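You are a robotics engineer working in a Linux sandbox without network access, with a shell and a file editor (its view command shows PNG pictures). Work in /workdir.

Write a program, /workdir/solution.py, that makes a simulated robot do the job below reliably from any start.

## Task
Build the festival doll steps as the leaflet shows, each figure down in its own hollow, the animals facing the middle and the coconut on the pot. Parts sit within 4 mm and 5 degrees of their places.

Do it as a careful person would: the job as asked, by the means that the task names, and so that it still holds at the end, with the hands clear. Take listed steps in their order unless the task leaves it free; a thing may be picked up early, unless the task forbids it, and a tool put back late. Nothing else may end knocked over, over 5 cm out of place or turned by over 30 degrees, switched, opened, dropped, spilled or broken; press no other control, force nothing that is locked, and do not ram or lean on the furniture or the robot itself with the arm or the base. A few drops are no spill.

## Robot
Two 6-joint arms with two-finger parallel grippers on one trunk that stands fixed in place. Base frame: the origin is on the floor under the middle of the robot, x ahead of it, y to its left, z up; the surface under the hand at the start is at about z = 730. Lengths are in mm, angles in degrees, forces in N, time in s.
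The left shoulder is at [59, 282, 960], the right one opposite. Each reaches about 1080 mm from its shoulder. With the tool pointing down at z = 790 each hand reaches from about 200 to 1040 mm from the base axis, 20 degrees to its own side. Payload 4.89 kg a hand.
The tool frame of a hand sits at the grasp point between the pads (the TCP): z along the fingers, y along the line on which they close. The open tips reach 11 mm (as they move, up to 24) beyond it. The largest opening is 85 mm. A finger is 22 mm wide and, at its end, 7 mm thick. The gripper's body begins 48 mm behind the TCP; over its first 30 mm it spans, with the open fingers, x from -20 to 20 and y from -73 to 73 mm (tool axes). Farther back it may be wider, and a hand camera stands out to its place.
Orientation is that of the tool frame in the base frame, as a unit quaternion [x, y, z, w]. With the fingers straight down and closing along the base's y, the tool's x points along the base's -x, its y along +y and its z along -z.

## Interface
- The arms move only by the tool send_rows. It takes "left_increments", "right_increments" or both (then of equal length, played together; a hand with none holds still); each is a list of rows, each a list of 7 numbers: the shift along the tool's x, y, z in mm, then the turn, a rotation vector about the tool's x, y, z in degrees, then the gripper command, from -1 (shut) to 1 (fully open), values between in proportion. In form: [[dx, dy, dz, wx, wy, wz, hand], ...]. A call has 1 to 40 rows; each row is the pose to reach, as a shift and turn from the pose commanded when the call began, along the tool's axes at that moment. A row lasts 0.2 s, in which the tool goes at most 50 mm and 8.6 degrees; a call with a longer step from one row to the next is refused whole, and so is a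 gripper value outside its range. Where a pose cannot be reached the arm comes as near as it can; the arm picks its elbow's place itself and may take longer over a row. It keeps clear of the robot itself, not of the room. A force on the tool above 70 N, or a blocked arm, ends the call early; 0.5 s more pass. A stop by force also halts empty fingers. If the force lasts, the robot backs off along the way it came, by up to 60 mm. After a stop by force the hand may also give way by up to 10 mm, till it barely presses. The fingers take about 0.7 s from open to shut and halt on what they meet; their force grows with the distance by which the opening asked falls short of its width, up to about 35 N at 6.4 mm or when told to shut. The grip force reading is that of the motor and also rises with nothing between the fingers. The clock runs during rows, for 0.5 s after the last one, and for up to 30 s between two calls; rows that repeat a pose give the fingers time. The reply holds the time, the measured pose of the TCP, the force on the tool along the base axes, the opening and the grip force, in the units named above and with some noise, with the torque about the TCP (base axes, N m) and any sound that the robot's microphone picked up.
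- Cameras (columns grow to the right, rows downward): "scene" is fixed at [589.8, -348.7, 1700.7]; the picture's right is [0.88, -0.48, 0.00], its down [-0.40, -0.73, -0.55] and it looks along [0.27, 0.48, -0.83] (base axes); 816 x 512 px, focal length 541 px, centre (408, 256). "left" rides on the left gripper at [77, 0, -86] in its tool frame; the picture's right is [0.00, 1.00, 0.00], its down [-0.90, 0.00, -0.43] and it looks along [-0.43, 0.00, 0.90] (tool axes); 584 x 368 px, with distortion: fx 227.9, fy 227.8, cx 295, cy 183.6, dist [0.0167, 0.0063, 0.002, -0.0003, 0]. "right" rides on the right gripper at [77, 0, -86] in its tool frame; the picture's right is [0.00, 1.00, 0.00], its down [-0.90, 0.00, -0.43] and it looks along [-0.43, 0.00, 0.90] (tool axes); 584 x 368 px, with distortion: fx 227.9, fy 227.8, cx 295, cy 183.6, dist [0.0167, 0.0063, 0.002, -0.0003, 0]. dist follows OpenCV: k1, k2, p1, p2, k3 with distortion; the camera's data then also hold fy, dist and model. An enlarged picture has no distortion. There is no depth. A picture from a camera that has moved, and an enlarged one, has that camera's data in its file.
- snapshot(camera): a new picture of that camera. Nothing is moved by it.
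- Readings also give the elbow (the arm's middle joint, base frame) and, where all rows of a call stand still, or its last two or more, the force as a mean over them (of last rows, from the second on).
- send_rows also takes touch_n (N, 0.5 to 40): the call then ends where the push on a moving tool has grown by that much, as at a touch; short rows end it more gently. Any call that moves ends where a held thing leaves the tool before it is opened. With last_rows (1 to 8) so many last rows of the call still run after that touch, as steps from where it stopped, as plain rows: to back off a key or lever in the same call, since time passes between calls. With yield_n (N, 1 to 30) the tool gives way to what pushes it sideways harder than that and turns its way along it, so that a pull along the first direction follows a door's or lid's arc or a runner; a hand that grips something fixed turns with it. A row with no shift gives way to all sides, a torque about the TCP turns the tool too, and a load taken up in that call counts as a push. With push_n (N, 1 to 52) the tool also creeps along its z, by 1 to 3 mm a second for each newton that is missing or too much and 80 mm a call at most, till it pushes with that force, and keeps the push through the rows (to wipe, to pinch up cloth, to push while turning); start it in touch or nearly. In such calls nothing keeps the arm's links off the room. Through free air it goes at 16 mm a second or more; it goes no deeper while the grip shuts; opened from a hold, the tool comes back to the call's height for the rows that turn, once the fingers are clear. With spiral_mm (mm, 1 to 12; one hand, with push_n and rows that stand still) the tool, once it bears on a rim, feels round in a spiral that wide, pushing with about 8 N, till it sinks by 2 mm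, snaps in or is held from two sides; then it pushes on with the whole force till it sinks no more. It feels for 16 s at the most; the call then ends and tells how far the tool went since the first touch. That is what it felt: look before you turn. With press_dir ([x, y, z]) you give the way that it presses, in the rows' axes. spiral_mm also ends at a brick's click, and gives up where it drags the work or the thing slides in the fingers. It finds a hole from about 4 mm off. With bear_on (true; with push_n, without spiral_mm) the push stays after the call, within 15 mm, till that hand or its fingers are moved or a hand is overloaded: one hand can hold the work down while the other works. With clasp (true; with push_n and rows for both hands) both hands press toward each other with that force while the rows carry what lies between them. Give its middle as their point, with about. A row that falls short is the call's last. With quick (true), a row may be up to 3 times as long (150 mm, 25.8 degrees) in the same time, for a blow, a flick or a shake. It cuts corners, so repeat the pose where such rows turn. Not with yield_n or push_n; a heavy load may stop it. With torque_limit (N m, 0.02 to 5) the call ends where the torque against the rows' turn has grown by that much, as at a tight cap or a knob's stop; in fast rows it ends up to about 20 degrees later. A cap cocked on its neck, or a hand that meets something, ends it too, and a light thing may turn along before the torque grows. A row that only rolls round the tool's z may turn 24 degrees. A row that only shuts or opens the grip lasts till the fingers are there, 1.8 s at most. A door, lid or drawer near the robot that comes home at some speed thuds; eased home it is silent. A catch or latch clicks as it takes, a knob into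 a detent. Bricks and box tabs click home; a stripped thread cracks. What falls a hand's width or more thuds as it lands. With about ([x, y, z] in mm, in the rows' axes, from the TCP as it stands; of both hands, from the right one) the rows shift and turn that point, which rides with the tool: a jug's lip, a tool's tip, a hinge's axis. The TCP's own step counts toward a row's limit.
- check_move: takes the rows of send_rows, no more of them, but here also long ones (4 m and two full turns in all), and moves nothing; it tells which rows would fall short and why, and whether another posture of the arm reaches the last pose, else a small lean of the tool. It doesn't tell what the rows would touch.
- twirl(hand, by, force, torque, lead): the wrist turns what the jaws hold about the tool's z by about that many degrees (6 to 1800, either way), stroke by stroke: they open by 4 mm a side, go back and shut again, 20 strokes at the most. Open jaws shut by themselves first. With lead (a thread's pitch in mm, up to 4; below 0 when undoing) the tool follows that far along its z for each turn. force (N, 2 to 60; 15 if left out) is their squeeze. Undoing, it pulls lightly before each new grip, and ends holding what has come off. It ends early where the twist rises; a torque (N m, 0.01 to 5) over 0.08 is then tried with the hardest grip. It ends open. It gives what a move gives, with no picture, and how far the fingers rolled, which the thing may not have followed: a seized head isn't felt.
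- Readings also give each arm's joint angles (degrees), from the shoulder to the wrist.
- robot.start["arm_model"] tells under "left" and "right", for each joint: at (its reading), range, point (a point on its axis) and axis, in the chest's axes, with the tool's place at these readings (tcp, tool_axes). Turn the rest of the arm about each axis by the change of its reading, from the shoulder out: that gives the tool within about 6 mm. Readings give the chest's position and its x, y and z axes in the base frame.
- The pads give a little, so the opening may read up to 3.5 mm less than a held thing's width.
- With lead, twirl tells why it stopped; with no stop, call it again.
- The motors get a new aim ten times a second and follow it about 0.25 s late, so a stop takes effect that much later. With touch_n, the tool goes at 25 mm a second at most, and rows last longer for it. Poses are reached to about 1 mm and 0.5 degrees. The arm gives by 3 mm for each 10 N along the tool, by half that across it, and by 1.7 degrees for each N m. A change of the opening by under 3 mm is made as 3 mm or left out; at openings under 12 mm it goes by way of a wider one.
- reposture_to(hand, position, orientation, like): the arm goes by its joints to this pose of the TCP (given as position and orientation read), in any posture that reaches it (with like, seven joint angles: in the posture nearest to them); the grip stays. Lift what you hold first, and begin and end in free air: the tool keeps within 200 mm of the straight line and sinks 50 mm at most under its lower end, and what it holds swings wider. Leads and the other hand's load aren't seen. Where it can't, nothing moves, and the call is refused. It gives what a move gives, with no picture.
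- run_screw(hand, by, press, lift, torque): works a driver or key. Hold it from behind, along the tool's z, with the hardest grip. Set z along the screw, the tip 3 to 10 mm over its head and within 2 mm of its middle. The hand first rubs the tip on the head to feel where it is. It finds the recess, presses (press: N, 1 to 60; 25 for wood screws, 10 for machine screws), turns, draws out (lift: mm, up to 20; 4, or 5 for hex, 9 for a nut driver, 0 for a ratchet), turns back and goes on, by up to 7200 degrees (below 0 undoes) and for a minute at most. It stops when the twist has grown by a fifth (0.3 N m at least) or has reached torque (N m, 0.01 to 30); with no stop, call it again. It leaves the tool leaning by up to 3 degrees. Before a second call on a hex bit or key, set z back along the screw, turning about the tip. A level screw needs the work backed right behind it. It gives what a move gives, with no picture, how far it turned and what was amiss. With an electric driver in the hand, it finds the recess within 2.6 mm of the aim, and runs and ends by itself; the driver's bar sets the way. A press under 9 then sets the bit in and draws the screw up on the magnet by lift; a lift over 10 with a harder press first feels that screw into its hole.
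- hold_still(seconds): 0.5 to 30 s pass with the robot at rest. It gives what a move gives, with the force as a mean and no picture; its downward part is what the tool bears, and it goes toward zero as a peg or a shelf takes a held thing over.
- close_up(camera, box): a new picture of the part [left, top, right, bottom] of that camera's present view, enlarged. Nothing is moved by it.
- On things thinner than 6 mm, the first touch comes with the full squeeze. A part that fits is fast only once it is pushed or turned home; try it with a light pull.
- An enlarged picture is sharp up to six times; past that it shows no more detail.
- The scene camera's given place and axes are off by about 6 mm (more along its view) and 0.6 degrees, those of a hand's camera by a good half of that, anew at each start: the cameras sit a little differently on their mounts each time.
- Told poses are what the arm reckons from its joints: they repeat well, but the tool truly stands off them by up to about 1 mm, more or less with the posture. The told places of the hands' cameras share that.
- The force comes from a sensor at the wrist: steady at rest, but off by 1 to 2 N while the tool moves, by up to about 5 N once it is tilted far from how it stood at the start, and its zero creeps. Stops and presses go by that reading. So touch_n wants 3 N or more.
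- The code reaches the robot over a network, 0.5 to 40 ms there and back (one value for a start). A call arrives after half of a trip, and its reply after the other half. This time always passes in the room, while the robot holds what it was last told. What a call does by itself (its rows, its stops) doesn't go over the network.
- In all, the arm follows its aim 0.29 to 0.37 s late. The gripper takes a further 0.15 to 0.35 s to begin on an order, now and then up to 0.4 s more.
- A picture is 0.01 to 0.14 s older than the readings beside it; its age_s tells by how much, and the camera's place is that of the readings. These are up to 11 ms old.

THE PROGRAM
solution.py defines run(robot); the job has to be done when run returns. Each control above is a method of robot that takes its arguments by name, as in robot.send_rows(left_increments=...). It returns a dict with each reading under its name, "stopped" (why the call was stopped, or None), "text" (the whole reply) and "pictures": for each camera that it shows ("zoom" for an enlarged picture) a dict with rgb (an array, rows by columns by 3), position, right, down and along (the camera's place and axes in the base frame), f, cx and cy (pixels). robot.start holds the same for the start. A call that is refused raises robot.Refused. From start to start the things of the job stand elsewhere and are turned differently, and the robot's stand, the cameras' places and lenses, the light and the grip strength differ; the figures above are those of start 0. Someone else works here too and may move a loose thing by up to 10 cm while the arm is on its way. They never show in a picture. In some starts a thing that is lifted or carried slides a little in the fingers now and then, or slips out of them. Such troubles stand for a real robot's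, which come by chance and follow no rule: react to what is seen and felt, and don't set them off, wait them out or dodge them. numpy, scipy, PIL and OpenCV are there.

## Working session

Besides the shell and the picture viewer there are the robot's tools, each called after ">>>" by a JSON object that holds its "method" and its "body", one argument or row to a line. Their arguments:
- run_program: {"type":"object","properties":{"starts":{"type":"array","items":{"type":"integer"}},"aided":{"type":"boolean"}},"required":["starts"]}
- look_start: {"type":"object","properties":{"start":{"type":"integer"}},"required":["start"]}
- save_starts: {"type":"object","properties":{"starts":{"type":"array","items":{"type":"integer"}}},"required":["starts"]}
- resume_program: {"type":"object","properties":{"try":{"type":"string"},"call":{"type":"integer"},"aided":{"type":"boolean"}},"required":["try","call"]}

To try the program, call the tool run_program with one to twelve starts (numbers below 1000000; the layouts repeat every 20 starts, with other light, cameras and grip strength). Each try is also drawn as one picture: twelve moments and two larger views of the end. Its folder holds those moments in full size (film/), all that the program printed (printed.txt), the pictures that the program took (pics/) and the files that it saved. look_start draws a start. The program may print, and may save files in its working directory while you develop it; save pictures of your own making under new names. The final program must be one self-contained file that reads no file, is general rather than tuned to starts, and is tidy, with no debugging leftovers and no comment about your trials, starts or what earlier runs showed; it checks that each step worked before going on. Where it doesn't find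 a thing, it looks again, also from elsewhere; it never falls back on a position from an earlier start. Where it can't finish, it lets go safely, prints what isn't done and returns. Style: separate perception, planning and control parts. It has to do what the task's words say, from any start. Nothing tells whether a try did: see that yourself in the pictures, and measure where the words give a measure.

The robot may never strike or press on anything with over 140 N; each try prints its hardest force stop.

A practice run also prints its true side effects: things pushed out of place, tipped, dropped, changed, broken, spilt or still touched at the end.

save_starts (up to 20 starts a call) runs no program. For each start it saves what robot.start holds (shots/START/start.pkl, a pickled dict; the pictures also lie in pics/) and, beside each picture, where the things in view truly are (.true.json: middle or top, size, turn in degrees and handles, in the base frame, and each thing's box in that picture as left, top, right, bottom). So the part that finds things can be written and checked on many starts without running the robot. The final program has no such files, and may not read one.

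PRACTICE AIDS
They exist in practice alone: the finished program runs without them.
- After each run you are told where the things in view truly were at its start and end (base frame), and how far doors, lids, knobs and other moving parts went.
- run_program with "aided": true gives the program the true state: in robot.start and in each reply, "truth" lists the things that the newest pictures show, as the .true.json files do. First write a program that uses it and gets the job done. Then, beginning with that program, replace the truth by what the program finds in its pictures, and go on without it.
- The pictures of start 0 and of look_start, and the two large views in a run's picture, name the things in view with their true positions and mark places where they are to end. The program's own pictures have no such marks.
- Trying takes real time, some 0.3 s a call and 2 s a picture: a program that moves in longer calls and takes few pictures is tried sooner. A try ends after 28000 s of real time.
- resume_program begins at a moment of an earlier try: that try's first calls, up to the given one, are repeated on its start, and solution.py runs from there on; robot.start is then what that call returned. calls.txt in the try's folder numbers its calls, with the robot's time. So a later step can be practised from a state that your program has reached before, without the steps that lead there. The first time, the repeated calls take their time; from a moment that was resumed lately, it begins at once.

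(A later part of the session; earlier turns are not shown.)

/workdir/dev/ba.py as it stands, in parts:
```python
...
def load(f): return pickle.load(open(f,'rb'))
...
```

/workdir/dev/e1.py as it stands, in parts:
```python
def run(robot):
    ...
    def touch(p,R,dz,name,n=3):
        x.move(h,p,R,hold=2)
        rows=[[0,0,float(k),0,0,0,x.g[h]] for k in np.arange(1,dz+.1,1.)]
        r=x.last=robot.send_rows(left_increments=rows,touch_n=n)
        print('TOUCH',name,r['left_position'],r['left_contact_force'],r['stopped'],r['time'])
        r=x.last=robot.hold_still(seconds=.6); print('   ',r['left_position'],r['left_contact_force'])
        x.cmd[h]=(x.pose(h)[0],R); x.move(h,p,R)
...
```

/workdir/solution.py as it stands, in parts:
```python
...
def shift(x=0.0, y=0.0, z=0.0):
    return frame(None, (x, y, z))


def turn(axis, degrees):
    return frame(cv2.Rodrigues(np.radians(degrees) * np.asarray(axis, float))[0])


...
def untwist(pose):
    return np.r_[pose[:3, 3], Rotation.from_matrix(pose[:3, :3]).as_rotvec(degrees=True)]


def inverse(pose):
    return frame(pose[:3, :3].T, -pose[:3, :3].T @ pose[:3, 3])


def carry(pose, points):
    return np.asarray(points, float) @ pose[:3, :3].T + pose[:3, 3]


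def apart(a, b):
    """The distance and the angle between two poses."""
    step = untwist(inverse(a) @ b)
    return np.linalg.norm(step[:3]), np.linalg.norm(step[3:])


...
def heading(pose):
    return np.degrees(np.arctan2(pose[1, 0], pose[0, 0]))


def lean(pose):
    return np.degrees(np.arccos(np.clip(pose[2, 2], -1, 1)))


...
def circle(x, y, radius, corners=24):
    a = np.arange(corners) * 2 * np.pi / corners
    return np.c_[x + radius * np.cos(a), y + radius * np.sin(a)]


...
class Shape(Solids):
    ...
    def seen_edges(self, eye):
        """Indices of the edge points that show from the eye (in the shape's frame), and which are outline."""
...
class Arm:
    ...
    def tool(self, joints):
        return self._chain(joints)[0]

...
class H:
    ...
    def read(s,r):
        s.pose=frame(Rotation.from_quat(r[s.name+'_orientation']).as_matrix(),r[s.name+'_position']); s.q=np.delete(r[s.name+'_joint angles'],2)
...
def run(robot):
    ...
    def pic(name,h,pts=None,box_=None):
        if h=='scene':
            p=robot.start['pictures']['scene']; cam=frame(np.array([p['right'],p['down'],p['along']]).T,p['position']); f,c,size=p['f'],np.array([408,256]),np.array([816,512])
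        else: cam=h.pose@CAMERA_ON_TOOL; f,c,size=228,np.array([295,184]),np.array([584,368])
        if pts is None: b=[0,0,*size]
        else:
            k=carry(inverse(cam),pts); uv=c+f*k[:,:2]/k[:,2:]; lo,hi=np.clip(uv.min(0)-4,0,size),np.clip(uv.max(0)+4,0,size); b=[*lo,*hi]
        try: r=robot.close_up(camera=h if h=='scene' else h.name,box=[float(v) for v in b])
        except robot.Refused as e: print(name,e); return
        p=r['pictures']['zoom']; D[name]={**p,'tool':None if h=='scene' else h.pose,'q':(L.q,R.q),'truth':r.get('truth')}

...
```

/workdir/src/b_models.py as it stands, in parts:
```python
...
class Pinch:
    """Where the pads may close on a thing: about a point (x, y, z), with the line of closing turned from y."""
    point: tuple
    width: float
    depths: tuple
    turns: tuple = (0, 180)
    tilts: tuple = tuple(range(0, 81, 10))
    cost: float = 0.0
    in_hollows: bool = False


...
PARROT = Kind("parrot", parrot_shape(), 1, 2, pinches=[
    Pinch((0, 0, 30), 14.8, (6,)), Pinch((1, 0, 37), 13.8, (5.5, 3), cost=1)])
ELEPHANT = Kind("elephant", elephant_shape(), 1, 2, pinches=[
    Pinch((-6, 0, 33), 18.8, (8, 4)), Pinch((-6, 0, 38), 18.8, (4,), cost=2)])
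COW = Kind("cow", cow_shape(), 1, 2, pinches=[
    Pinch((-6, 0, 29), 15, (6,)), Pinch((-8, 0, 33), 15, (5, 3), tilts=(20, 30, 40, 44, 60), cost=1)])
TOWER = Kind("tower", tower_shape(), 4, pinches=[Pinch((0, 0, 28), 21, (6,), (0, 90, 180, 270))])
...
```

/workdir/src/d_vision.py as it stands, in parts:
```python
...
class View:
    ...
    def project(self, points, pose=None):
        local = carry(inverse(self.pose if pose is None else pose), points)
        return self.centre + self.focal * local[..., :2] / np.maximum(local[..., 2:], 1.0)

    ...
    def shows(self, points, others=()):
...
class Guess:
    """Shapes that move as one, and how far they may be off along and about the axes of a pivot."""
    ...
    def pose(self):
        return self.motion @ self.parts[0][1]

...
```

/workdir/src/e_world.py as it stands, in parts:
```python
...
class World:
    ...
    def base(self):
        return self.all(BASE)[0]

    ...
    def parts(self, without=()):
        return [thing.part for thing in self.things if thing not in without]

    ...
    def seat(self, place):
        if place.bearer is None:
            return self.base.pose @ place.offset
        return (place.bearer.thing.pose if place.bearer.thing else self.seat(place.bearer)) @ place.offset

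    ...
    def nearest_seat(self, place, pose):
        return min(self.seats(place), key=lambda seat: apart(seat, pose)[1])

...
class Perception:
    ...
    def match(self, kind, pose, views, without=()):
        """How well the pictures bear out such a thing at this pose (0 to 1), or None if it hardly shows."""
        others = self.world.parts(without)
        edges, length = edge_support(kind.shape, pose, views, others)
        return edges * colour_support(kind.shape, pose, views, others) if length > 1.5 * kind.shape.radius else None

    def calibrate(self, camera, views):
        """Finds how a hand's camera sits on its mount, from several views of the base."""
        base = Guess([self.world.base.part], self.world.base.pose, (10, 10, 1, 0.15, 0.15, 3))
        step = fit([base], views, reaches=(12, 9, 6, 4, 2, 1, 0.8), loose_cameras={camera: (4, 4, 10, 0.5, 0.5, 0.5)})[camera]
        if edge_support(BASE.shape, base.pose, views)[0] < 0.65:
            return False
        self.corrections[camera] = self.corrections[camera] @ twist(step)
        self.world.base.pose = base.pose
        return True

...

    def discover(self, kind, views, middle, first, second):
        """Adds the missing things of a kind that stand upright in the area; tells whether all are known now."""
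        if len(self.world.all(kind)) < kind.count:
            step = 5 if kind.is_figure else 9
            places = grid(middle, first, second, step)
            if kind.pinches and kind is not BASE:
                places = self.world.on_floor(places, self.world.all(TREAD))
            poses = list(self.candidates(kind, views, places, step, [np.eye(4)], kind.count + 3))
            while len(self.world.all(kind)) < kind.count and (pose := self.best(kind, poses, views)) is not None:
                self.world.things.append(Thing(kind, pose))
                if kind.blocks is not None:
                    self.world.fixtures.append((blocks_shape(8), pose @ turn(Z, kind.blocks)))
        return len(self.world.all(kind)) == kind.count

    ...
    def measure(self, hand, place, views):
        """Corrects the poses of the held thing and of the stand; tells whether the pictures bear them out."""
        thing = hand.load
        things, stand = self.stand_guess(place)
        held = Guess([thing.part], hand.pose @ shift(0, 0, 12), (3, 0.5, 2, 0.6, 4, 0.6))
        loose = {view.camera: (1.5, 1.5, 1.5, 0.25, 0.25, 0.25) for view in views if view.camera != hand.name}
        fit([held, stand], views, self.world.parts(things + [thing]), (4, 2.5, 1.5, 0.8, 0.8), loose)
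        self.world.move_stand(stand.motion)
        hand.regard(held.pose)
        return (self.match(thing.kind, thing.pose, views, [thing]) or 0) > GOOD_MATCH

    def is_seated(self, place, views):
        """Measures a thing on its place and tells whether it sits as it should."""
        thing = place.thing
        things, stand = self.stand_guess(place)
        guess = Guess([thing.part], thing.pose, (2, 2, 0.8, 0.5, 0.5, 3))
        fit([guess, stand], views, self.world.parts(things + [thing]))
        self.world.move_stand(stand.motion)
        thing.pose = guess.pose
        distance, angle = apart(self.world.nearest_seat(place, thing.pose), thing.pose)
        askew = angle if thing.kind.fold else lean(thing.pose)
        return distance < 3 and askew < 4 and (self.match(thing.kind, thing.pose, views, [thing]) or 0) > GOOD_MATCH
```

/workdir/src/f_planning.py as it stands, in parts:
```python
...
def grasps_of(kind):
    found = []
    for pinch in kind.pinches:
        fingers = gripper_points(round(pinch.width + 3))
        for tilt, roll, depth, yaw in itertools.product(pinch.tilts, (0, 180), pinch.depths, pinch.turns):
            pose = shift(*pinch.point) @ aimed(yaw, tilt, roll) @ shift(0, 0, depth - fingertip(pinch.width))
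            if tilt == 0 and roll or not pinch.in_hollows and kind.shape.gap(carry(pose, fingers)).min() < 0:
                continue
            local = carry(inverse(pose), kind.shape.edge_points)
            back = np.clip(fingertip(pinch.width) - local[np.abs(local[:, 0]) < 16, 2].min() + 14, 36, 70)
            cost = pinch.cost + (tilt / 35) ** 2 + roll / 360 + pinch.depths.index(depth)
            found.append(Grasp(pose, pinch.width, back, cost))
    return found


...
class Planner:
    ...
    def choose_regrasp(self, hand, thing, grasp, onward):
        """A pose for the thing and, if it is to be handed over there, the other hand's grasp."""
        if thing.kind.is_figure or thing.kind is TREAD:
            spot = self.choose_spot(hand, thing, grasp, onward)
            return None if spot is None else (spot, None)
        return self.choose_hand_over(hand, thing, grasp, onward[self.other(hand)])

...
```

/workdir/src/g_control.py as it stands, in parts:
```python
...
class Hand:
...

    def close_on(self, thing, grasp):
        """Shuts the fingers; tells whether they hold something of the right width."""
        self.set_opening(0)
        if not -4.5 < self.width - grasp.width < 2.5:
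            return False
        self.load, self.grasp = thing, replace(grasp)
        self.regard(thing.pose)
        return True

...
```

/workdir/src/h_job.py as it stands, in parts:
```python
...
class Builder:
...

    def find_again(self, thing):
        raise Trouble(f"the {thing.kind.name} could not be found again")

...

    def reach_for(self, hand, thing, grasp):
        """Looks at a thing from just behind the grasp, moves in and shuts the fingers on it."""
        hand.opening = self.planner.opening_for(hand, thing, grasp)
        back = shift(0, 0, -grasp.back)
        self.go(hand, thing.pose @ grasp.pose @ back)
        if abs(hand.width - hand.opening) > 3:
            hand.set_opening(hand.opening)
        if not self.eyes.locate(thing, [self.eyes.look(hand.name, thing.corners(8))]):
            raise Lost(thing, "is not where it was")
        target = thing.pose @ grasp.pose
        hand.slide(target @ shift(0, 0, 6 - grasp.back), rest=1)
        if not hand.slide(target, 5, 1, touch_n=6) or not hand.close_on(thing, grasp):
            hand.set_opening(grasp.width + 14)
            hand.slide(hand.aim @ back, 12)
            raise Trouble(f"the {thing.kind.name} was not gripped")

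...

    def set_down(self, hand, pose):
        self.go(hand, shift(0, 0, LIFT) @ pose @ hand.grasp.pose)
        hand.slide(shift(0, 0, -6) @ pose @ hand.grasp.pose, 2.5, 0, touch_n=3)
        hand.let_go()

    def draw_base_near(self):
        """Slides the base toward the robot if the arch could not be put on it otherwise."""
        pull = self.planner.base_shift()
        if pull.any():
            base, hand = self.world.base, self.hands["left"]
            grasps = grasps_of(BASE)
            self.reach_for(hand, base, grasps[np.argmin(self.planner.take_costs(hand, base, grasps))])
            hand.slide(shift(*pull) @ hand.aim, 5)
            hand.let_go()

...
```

```bash
cd /workdir; cat > dev/ed.py <<'E'
def sub(f,a,b):
    import glob
    f=glob.glob(f'src/{f}*')[0]; s=open(f).read(); assert s.count(a)==1,(f,a,s.count(a)); open(f,'w').write(s.replace(a,b))
E
python3 - <<'E'
exec(open('dev/ed.py').read())
sub('b','''    """Where the pads may close on a thing: about a point (x, y, z), with the line of closing turned from y."""''',
'''    """Where the pads may close on a thing: about a point (x, y, z), with the line of closing turned from y
    and pitched about y, and the tips so deep past that point."""''')
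sub('b','''    cost: float = 0.0
    in_hollows''','''    cost: float = 0.0
    pitch: float = 0.0
    in_hollows''')
sub('b','''Pinch((1, 0, 37), 13.8, (5.5, 3), cost=1)])''','''Pinch((1, 0, 37), 13.8, (5.5, 3), cost=1),
    Pinch((7.4, 0, 39.3), 21.4, (11,), (90, 270), cost=2, pitch=16)])''')
sub('b','''Pinch((-6, 0, 38), 18.8, (4,), cost=2)])''','''Pinch((1.5, 0, 31), 42.7, (8,), (90, 270), cost=2)])''')
sub('b','''tilts=(20, 30, 40, 44, 60), cost=1)])''','''tilts=(20, 30, 40, 44, 60), cost=1),
    Pinch((1.8, 0, 31.2), 44, (8,), (90, 270), cost=4, pitch=-10)])''')
sub('f','shift(*pinch.point) @ aimed','shift(*pinch.point) @ turn(Y, pinch.pitch) @ aimed')
sub('e','''        held = Guess([thing.part], hand.pose @ shift(0, 0, 12), (3, 0.5, 2, 0.6, 4, 0.6))''',
'''        rocking = 2.5 if thing.kind.is_figure else 0.6
        held = Guess([thing.part], hand.pose @ shift(0, 0, 12), (3, 0.5, 2, rocking, 4, rocking))''')
E
cat > dev/hook.py <<'E'


# ---------------- DEV HOOK ----------------
import time as _t, pickle as _pk, os as _os, traceback as _tb
_os.makedirs('ov', exist_ok=True)
_S = dict(t=0.0, n=0, calls=0, pend=[], truth=[], b=None, depth=0)
_LOG = open('log.txt', 'w')
def _log(*a):
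    _LOG.write(f"{_S['t']:6.1f} c{_S['calls']:<4d}" + ' ' * _S['depth'] + ' '.join(str(x) for x in a) + '\n'); _LOG.flush()
def _p(T): return '(%.1f %.1f %.1f y%.1f l%.1f)' % (*T[:3, 3], heading(T), lean(T))
def _d(a, b): return '[' + ' '.join('%.1f' % v for v in np.r_[b[:3, 3] - a[:3, 3], untwist(b @ inverse(a))[3:]]) + ']'
def _flush():
    for n, v in _S['pend']:
        im = np.clip(v.rgb[..., ::-1] * (230 / np.percentile(v.rgb.max(2), 97)), 0, 255).astype('u1').copy()
        items = _S['b'].world.parts()
        for k, (s, T) in enumerate(items):
            u = v.project(carry(T, s.corners))
            if (u.max(0) < 0).any() or (u.min(0) > v.size).any(): continue
            i, _ = s.seen_edges(carry(inverse(T), v.eye)); P = carry(T, s.edge_points[i])
            P = P[v.shows(P, items[:k] + items[k + 1:])]
            for u in v.project(P): cv2.circle(im, tuple(int(x) for x in (u * 16)), 18, (255, 0, 255), -1, cv2.LINE_AA, 4)
        cv2.putText(im, f'{n} {v.camera} {v.tag}', (3, 14), 0, 0.5, (0, 255, 255), 1, cv2.LINE_AA)
        cv2.imwrite(f'ov/{n:03d}.jpg', im)
    _S['pend'] = []
class _R:
    def __init__(s, r): s.r, s.start, s.Refused = r, r.start, r.Refused
    def __getattr__(s, name):
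        def call(**kw):
            if name != 'close_up' and not _S.get('keep'): _flush()
            _S['calls'] += 1
            try: r = getattr(s.r, name)(**kw)
            except s.Refused as e: _log('REFUSED', name, e); raise
            _S['t'] = r.get('time', _S['t']); _S['truth'] = r.get('truth') or _S['truth']
            if r.get('stopped') and 'touch' not in r['stopped']: _log('STOPPED', r['stopped'])
            for line in r['text'].split('\n'):
                if any(w in line.lower() for w in ('sound', 'thud', 'click', 'heard')): _log('TEXT', line[:200])
            _S['last'] = r
            return r
        return call
def _state():
    b = _S['b']; W = b.world
    return dict(things=[(t.kind.name, t.pose.copy()) for t in W.things], places=[W.things.index(p.thing) if p.thing in W.things else None for p in W.places],
                corr=dict(b.eyes.corrections), blocks=[p for _, p in W.fixtures[1:]], calls=_S['calls'],
                hands={n: (h.pose, h.joints, h.width, h.opening, W.things.index(h.load) if h.load else None, h.grasp and (h.grasp.pose, h.grasp.width, h.grasp.back, h.grasp.cost)) for n, h in b.hands.items()})
def _wrap(cls, name, before=None, after=None, nest=False):
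    f = getattr(cls, name, None)
    if f is None: return
    def g(*a, **k):
        x = before(*a, **k) if before else None
        _S['depth'] += nest
        try: r = f(*a, **k)
        except Trouble as e:
            if nest: _log('TROUBLE', name, e)
            raise
        finally: _S['depth'] -= nest
        if after: after(r, x, *a, **k)
        return r
    setattr(cls, name, g)
def _look(v, x, s, camera, *a, **k):
    _S['n'] += 1; v.tag = _S.get('tag', ''); _S['pend'].append((_S['n'], v)); _log('look', _S['n'], camera, 'f%.0f' % v.focal)
    _pk.dump(dict(rgb=v.rgb.astype('u1'), told=v.told, f=v.focal, c=v.centre, camera=camera, state=_state()), open(f"ov/{_S['n']:03d}.pkl", 'wb'))
def _true(t):
    m = t.middle; c = [x for x in _S['truth'] if t.kind.name in x['name'] and np.linalg.norm(np.array(x['centre']) - m) < 25]
    return 'true' + str((np.array(c[0]['centre']) - m).round(1)) + 'y%s' % c[0].get('yaw') if c else ''
def _fill(s, place):
    _S['tag'] = place.name; _log('==== FILL', place.name, 'cpu%.0f' % _t.process_time()); _pk.dump(_state(), open(f"ov/state_{_S['calls']:04d}.pkl", 'wb'))
def _tool(T): z = T[:3, 2]; return '(%.0f %.0f %.0f t%.0f a%.0f)' % (*T[:3, 3], np.degrees(np.arccos(-z[2])), np.degrees(np.arctan2(z[1], z[0])))
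_wrap(Perception, 'look', after=_look)
_wrap(Perception, 'match', after=lambda r, x, s, kind, *a, **k: _S.__setitem__('m', r and round(r, 2)))
_wrap(Perception, 'calibrate', after=lambda r, x, s, c, v: _log('calib', c, r, untwist(s.corrections[c]).round(2), _p(s.world.base.pose)))
_wrap(Perception, 'discover', lambda s, *a: len(s.world.things), lambda r, x, s, kind, v, *a: (not r or len(s.world.things) > x) and _log('discover', kind.name, r, [(_p(t.pose), '%.2f' % (s.match(kind, t.pose, v, [t]) or 0), _true(t)) for t in s.world.things[x:]]))
_wrap(Perception, 'locate', lambda s, t, *a, **k: t.pose, lambda r, x, s, t, *a, **k: _log('locate', t.kind.name, r, _S.get('m'), _d(x, t.pose), _p(t.pose), _true(t)))
_wrap(Perception, 'measure', lambda s, h, p, *a, **k: (h.load.pose, s.world.seat(p)), lambda r, x, s, h, p, *a, **k: _log('measure', r, _S.get('m'), 'held', _d(x[0], h.load.pose), 'seat', _d(x[1], s.world.seat(p)), 'off', _d(s.world.nearest_seat(p, h.load.pose), h.load.pose)))
_wrap(Perception, 'is_seated', lambda s, p, *a, **k: (p.thing, s.world.seat(p)), lambda r, x, s, p, *a, **k: _log('seated', p.name, r, _S.get('m'), 'seat', _d(x[1], s.world.seat(p)), 'off', _d(s.world.nearest_seat(p, x[0].pose), x[0].pose), _true(x[0])))
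_wrap(Hand, 'close_on', after=lambda r, x, h, t, g: _log('close', r, 'w%.1f/%.1f' % (h.width, g.width), _S['last'][h.name + '_contact_force']))
_wrap(Hand, 'travel', after=lambda r, x, h, c: _log('travel', h.name, len(c), _tool(h.pose), 'e%.0f' % h.joints[2], 'err%.1f' % apart(h.arm.tool(c[-1])[0], h.pose)[0]))
_wrap(Hand, 'slide', after=lambda r, x, h, T, *a, **k: _log('slide', h.name, r, k or '', 'err', _d(T, h.pose), 'F', _S['last'][h.name + '_contact_force'], 'w%.1f' % h.width))
_wrap(Builder, 'fill', _fill, nest=True)
_wrap(Builder, 'reach_for', lambda s, h, t, g: _log('reach', h.name, t.kind.name, _tool(t.pose @ g.pose), 'w', g.width), nest=True)
for _n in ('put', 'hand_over', 'set_down', 'find_again', 'draw_base_near', 'survey', 'inspect', 'recover'):
    _wrap(Builder, _n, (lambda n: lambda *a, **k: _log(n))(_n), nest=True)
_init = Builder.__init__
def _binit(s, r): _init(s, r); _S['b'] = s
Builder.__init__ = _binit
_run = run
def run(robot):
    w0 = _t.time()
    try: _run(_R(robot))
    except Exception: _log(_tb.format_exc()); print(_tb.format_exc()[-600:])
    _flush(); _pk.dump(_state(), open('ov/state_end.pkl', 'wb'))
    print('sim %.0f cpu %.0f wall %.0f calls %d pics %d' % (_S['t'], _t.process_time(), _t.time() - w0, _S['calls'], _S['n']))
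E
cat > dev/mk.sh <<'E'
#!/bin/sh
cd /workdir; cat src/*.py > solution.py; [ "$1" = final ] || cat dev/hook.py >> solution.py; python3 -c "exec(open('solution.py').read())"
E
chmod +x dev/mk.sh; dev/mk.sh; (python3 dev/t15.py v 2 & python3 dev/t15.py v 9; wait)
```

```text
1101
2 pull0 left_side:lt10c1r2>c0r3(2s) right_side:lt0c0r4>c0r4(2s) arch:rt40c3r2>HO23>c0r3(2s) apron:lt0c0r3>c0r4(2s) low_tread:lt0c0r3>c0r4(2s) middle_tread:lt0c0r3>c0r4(2s) top_tread:lt0c0r3>c2r3(2s) pot:lt10c0r3>c1r4(6s) left_parrot:lt30c3r3>c1r4[3s](4s) right_parrot:rt0c0r2>SPOT3lt19c2r3>c1r3(3s) coconut:lt10c1r3>c3r3(4s) tower:lt20c0r3>c0r3(2s) left_elephant:lt0c2r2>c0r3(2s) right_elephant:rt40c3r2>c0r4(2s) drum:lt0c0r3>c0r3(7s) left_cow:lt10c4r3>c0r3(3s) right_cow:lt41c5r4>c0r3(3s) basket:lt10c0r3>c1r4[7s](17s) left_lamp:lt0c0r2>c0r3(7s) right_lamp:lt10c0r3>c0r3(3s)
1101
9 pull25 left_side:lt10c1r2>c0r3(2s) right_side:lt0c2r4>c0r4(2s) arch:lt40c5r3>c3r3(1s) apron:lt0c0r2>c0r4(1s) low_tread:lt0c0r3>c0r3(1s) middle_tread:lt0c0r2>c0r3(1s) top_tread:lt0c0r3>c2r4(1s) pot:lt0c0r3>c1r3(7s) left_parrot:lt16c2r4>c0r4(3s) right_parrot:lt43c5r!NOROUTE>c0r4(3s) coconut:lt0c1r3>c1r3(3s) tower:lt10c0r3>c0r4(2s) left_elephant:lt0c2r2>c0r3(2s) right_elephant:rt30c3r2>c0r4[4s](5s) drum:lt0c0r2>c0r3(7s) left_cow:lt10c4r3>c0r3[3s](4s) right_cow:lt22c4r4>c0r4(4s) basket:lt0c0r3>c0r4[6s](16s) left_lamp:lt0c0r3>c0r3(7s) right_lamp:lt10c0r3>c0r3(3s)
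```

>>> {"method": "run_program", "body": {
  "starts": [0,2,5,9],
  "aided": true
}}

```text
start 0: the program ran to its end; ended at 126 s after 41 calls; force stops 0; side effects: go side is still touched; picture: runs/011_start0/film.png
truly, at the start (base frame, mm): grooved stand base middle [839.0, 234.0, 739.0], turned -87.0 degrees; stepped side middle [911.0, 527.0, 805.0], turned -88.0 degrees; stepped side middle [950.0, 529.0, 805.0], turned -88.0 degrees; patterned apron middle [872.0, 526.0, 752.0], turned -88.0 degrees; painted arch middle [986.0, -69.0, 795.0], turned -82.0 degrees; stand tread middle [674.0, 517.0, 743.0], turned -88.0 degrees; stand tread middle [748.0, 521.0, 743.0], turned -88.0 degrees; stand tread middle [822.0, 524.0, 743.0], turned -88.0 degrees; toy parrot middle [894.0, -81.0, 764.0], turned 8.0 degrees; toy pot middle [731.0, -164.0, 756.0], turned -82.0 degrees; toy parrot middle [789.0, 26.0, 764.0], turned 8.0 degrees; toy elephant middle [822.0, -212.0, 761.0], turned -172.0 degrees; toy tower middle [888.0, -21.0, 767.0], turned -82.0 degrees; toy elephant middle [705.0, 14.0, 761.0], turned -172.0 degrees; toy cow middle [809.0, -93.0, 765.0], turned 8.0 degrees; toy drum middle [715.0, -45.0, 761.0], turned -82.0 degrees
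truly, at the end (base frame, mm): grooved stand base middle [839.0, 234.0, 739.0], turned -87.0 degrees; stepped side middle [911.0, 527.0, 827.0], turned -88.0 degrees; stepped side middle [950.0, 529.0, 805.0], turned -88.0 degrees; patterned apron middle [872.0, 526.0, 752.0], turned -88.0 degrees; painted arch middle [986.0, -69.0, 795.0], turned -82.0 degrees; stand tread middle [674.0, 517.0, 743.0], turned -88.0 degrees; stand tread middle [748.0, 521.0, 743.0], turned -88.0 degrees; stand tread middle [822.0, 524.0, 743.0], turned -88.0 degrees; toy parrot middle [894.0, -81.0, 764.0], turned 8.0 degrees; toy pot middle [731.0, -164.0, 756.0], turned -82.0 degrees; toy parrot middle [789.0, 26.0, 764.0], turned 8.0 degrees; toy elephant middle [822.0, -212.0, 761.0], turned -172.0 degrees; toy tower middle [888.0, -21.0, 767.0], turned -82.0 degrees; toy elephant middle [705.0, 14.0, 761.0], turned -172.0 degrees; toy cow middle [809.0, -93.0, 765.0], turned 8.0 degrees; toy drum middle [715.0, -45.0, 761.0], turned -82.0 degrees
solution.py:1802: RuntimeWarning: invalid value encountered in arccos
  def _tool(T): z = T[:3, 2]; return '(%.0f %.0f %.0f t%.0f a%.0f)' % (*T[:3, 3], np.degrees(np.arccos(-z[2])), np.degrees(np.arctan2(z[1], z[0])))
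left side: the left arm has no free way
left side: the left arm has no free way
left side: the left arm has no free way
Stopped: the left side could not be put in place
Not done: left side, right side, arch, apron, low tread, middle tread, top tread, pot, left parrot, right parrot, coconut, tower, left elephant, right elephant, drum, left cow, right cow, basket, left lamp, right lamp
sim 126 cpu 54 wall 371 calls 41 pics 18

start 2: the program ran to its end; ended at 344 s after 174 calls; force stops 0; side effects: none; picture: runs/011_start2/film.png
truly, at the start (base frame, mm): grooved stand base middle [855.0, 229.0, 739.0], turned -80.0 degrees; stepped side middle [906.0, 537.0, 805.0], turned -90.0 degrees; stepped side middle [945.0, 537.0, 805.0], turned -90.0 degrees; patterned apron middle [867.0, 537.0, 752.0], turned -90.0 degrees; painted arch middle [972.0, -101.0, 795.0], turned -91.0 degrees; stand tread middle [669.0, 536.0, 743.0], turned -90.0 degrees; stand tread middle [743.0, 536.0, 743.0], turned -90.0 degrees; stand tread middle [817.0, 536.0, 743.0], turned -90.0 degrees; toy parrot middle [880.0, -99.0, 764.0], turned -1.0 degrees; toy pot middle [706.0, -156.0, 756.0], turned -91.0 degrees; toy parrot middle [793.0, 22.0, 764.0], turned -1.0 degrees; toy elephant middle [788.0, -218.0, 761.0], turned 179.0 degrees; toy tower middle [883.0, -39.0, 767.0], turned -91.0 degrees; toy elephant middle [708.0, 24.0, 761.0], turned 179.0 degrees; toy cow middle [794.0, -98.0, 765.0], turned -1.0 degrees; toy drum middle [708.0, -36.0, 761.0], turned -91.0 degrees
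truly, at the end (base frame, mm): grooved stand base middle [854.0, 229.0, 739.0], turned -80.0 degrees; stepped side middle [862.0, 330.0, 802.0], turned 10.0 degrees; stepped side middle [895.0, 136.0, 802.0], turned 10.0 degrees; patterned apron middle [802.0, 221.0, 763.0], turned -80.0 degrees; painted arch middle [951.0, 245.0, 889.0], turned -80.0 degrees; stand tread middle [669.0, 536.0, 743.0], turned -90.0 degrees; stand tread middle [743.0, 536.0, 743.0], turned -90.0 degrees; stand tread middle [817.0, 536.0, 743.0], turned -90.0 degrees; toy parrot middle [880.0, -99.0, 764.0], turned -1.0 degrees; toy pot middle [706.0, -156.0, 756.0], turned -91.0 degrees; toy parrot middle [793.0, 22.0, 764.0], turned -1.0 degrees; toy elephant middle [789.0, -218.0, 761.0], turned 179.0 degrees; toy tower middle [884.0, -39.0, 767.0], turned -91.0 degrees; toy elephant middle [708.0, 24.0, 761.0], turned 179.0 degrees; toy cow middle [794.0, -98.0, 765.0], turned -1.0 degrees; toy drum middle [709.0, -36.0, 761.0], turned -91.0 degrees
apron: the apron does not go into its place
apron: the apron does not go into its place
low tread: no tread can be taken
low tread: no tread can be taken
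low tread: no tread can be taken
Stopped: the low tread could not be put in place
Not done: low tread, middle tread, top tread, pot, left parrot, right parrot, coconut, tower, left elephant, right elephant, drum, left cow, right cow, basket, left lamp, right lamp
sim 344 cpu 79 wall 1345 calls 174 pics 60

start 5: the program ran to its end; ended at 113 s after 38 calls; force stops 0; side effects: none; picture: runs/011_start5/film.png
truly, at the start (base frame, mm): grooved stand base middle [794.0, 228.0, 739.0], turned -88.0 degrees; stepped side middle [909.0, 540.0, 805.0], turned -94.0 degrees; stepped side middle [947.0, 537.0, 805.0], turned -94.0 degrees; patterned apron middle [870.0, 543.0, 752.0], turned -94.0 degrees; painted arch middle [950.0, -71.0, 795.0], turned -87.0 degrees; stand tread middle [672.0, 557.0, 743.0], turned -94.0 degrees; stand tread middle [746.0, 552.0, 743.0], turned -94.0 degrees; stand tread middle [820.0, 546.0, 743.0], turned -94.0 degrees; toy parrot middle [858.0, -76.0, 764.0], turned 3.0 degrees; toy pot middle [688.0, -144.0, 756.0], turned -87.0 degrees; toy parrot middle [762.0, 40.0, 764.0], turned 3.0 degrees; toy elephant middle [774.0, -200.0, 761.0], turned -177.0 degrees; toy tower middle [857.0, -16.0, 767.0], turned -87.0 degrees; toy elephant middle [677.0, 35.0, 761.0], turned -177.0 degrees; toy cow middle [772.0, -80.0, 765.0], turned 3.0 degrees; toy drum middle [682.0, -25.0, 761.0], turned -87.0 degrees
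truly, at the end (base frame, mm): grooved stand base middle [794.0, 228.0, 739.0], turned -88.0 degrees; stepped side middle [909.0, 540.0, 805.0], turned -94.0 degrees; stepped side middle [947.0, 537.0, 805.0], turned -94.0 degrees; patterned apron middle [870.0, 543.0, 752.0], turned -94.0 degrees; painted arch middle [950.0, -71.0, 795.0], turned -87.0 degrees; stand tread middle [672.0, 557.0, 743.0], turned -94.0 degrees; stand tread middle [746.0, 552.0, 743.0], turned -94.0 degrees; stand tread middle [820.0, 546.0, 743.0], turned -94.0 degrees; toy parrot middle [858.0, -76.0, 764.0], turned 3.0 degrees; toy pot middle [688.0, -144.0, 756.0], turned -87.0 degrees; toy parrot middle [762.0, 40.0, 764.0], turned 3.0 degrees; toy elephant middle [774.0, -200.0, 761.0], turned -177.0 degrees; toy tower middle [857.0, -16.0, 767.0], turned -87.0 degrees; toy elephant middle [677.0, 35.0, 761.0], turned -177.0 degrees; toy cow middle [772.0, -80.0, 765.0], turned 3.0 degrees; toy drum middle [682.0, -25.0, 761.0], turned -87.0 degrees
Stopped: not found: cow
Not done: left side, right side, arch, apron, low tread, middle tread, top tread, pot, left parrot, right parrot, coconut, tower, left elephant, right elephant, drum, left cow, right cow, basket, left lamp, right lamp
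sim 114 cpu 53 wall 324 calls 38 pics 19

start 9: the program ran to its end; ended at 152 s after 53 calls; force stops 0; side effects: go side is still touched; picture: runs/011_start9/film.png
truly, at the start (base frame, mm): grooved stand base middle [863.0, 226.0, 739.0], turned -93.0 degrees; stepped side middle [917.0, 530.0, 805.0], turned -98.0 degrees; stepped side middle [955.0, 525.0, 805.0], turned -98.0 degrees; patterned apron middle [878.0, 536.0, 752.0], turned -98.0 degrees; painted arch middle [956.0, -70.0, 795.0], turned -85.0 degrees; stand tread middle [682.0, 562.0, 743.0], turned -98.0 degrees; stand tread middle [755.0, 552.0, 743.0], turned -98.0 degrees; stand tread middle [828.0, 542.0, 743.0], turned -98.0 degrees; toy parrot middle [865.0, -78.0, 764.0], turned 5.0 degrees; toy pot middle [697.0, -153.0, 756.0], turned -85.0 degrees; toy parrot middle [765.0, 34.0, 764.0], turned 5.0 degrees; toy elephant middle [785.0, -205.0, 761.0], turned -175.0 degrees; toy tower middle [862.0, -18.0, 767.0], turned -85.0 degrees; toy elephant middle [680.0, 27.0, 761.0], turned -175.0 degrees; toy cow middle [779.0, -85.0, 765.0], turned 5.0 degrees; toy drum middle [687.0, -33.0, 761.0], turned -85.0 degrees
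truly, at the end (base frame, mm): grooved stand base middle [838.0, 227.0, 739.0], turned -94.0 degrees; stepped side middle [917.0, 530.0, 826.0], turned -98.0 degrees; stepped side middle [955.0, 525.0, 805.0], turned -98.0 degrees; patterned apron middle [878.0, 536.0, 752.0], turned -98.0 degrees; painted arch middle [956.0, -70.0, 795.0], turned -85.0 degrees; stand tread middle [682.0, 562.0, 743.0], turned -98.0 degrees; stand tread middle [755.0, 552.0, 743.0], turned -98.0 degrees; stand tread middle [828.0, 542.0, 743.0], turned -98.0 degrees; toy parrot middle [865.0, -78.0, 764.0], turned 5.0 degrees; toy pot middle [697.0, -153.0, 756.0], turned -85.0 degrees; toy parrot middle [765.0, 34.0, 764.0], turned 5.0 degrees; toy elephant middle [785.0, -205.0, 761.0], turned -175.0 degrees; toy tower middle [862.0, -18.0, 767.0], turned -85.0 degrees; toy elephant middle [680.0, 27.0, 761.0], turned -175.0 degrees; toy cow middle [779.0, -85.0, 765.0], turned 5.0 degrees; toy drum middle [687.0, -33.0, 761.0], turned -85.0 degrees
left side: the left arm has no free way
left side: the left arm has no free way
left side: the left arm has no free way
Stopped: the left side could not be put in place
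Not done: left side, right side, arch, apron, low tread, middle tread, top tread, pot, left parrot, right parrot, coconut, tower, left elephant, right elephant, drum, left cow, right cow, basket, left lamp, right lamp
sim 152 cpu 56 wall 435 calls 53 pics 21
```

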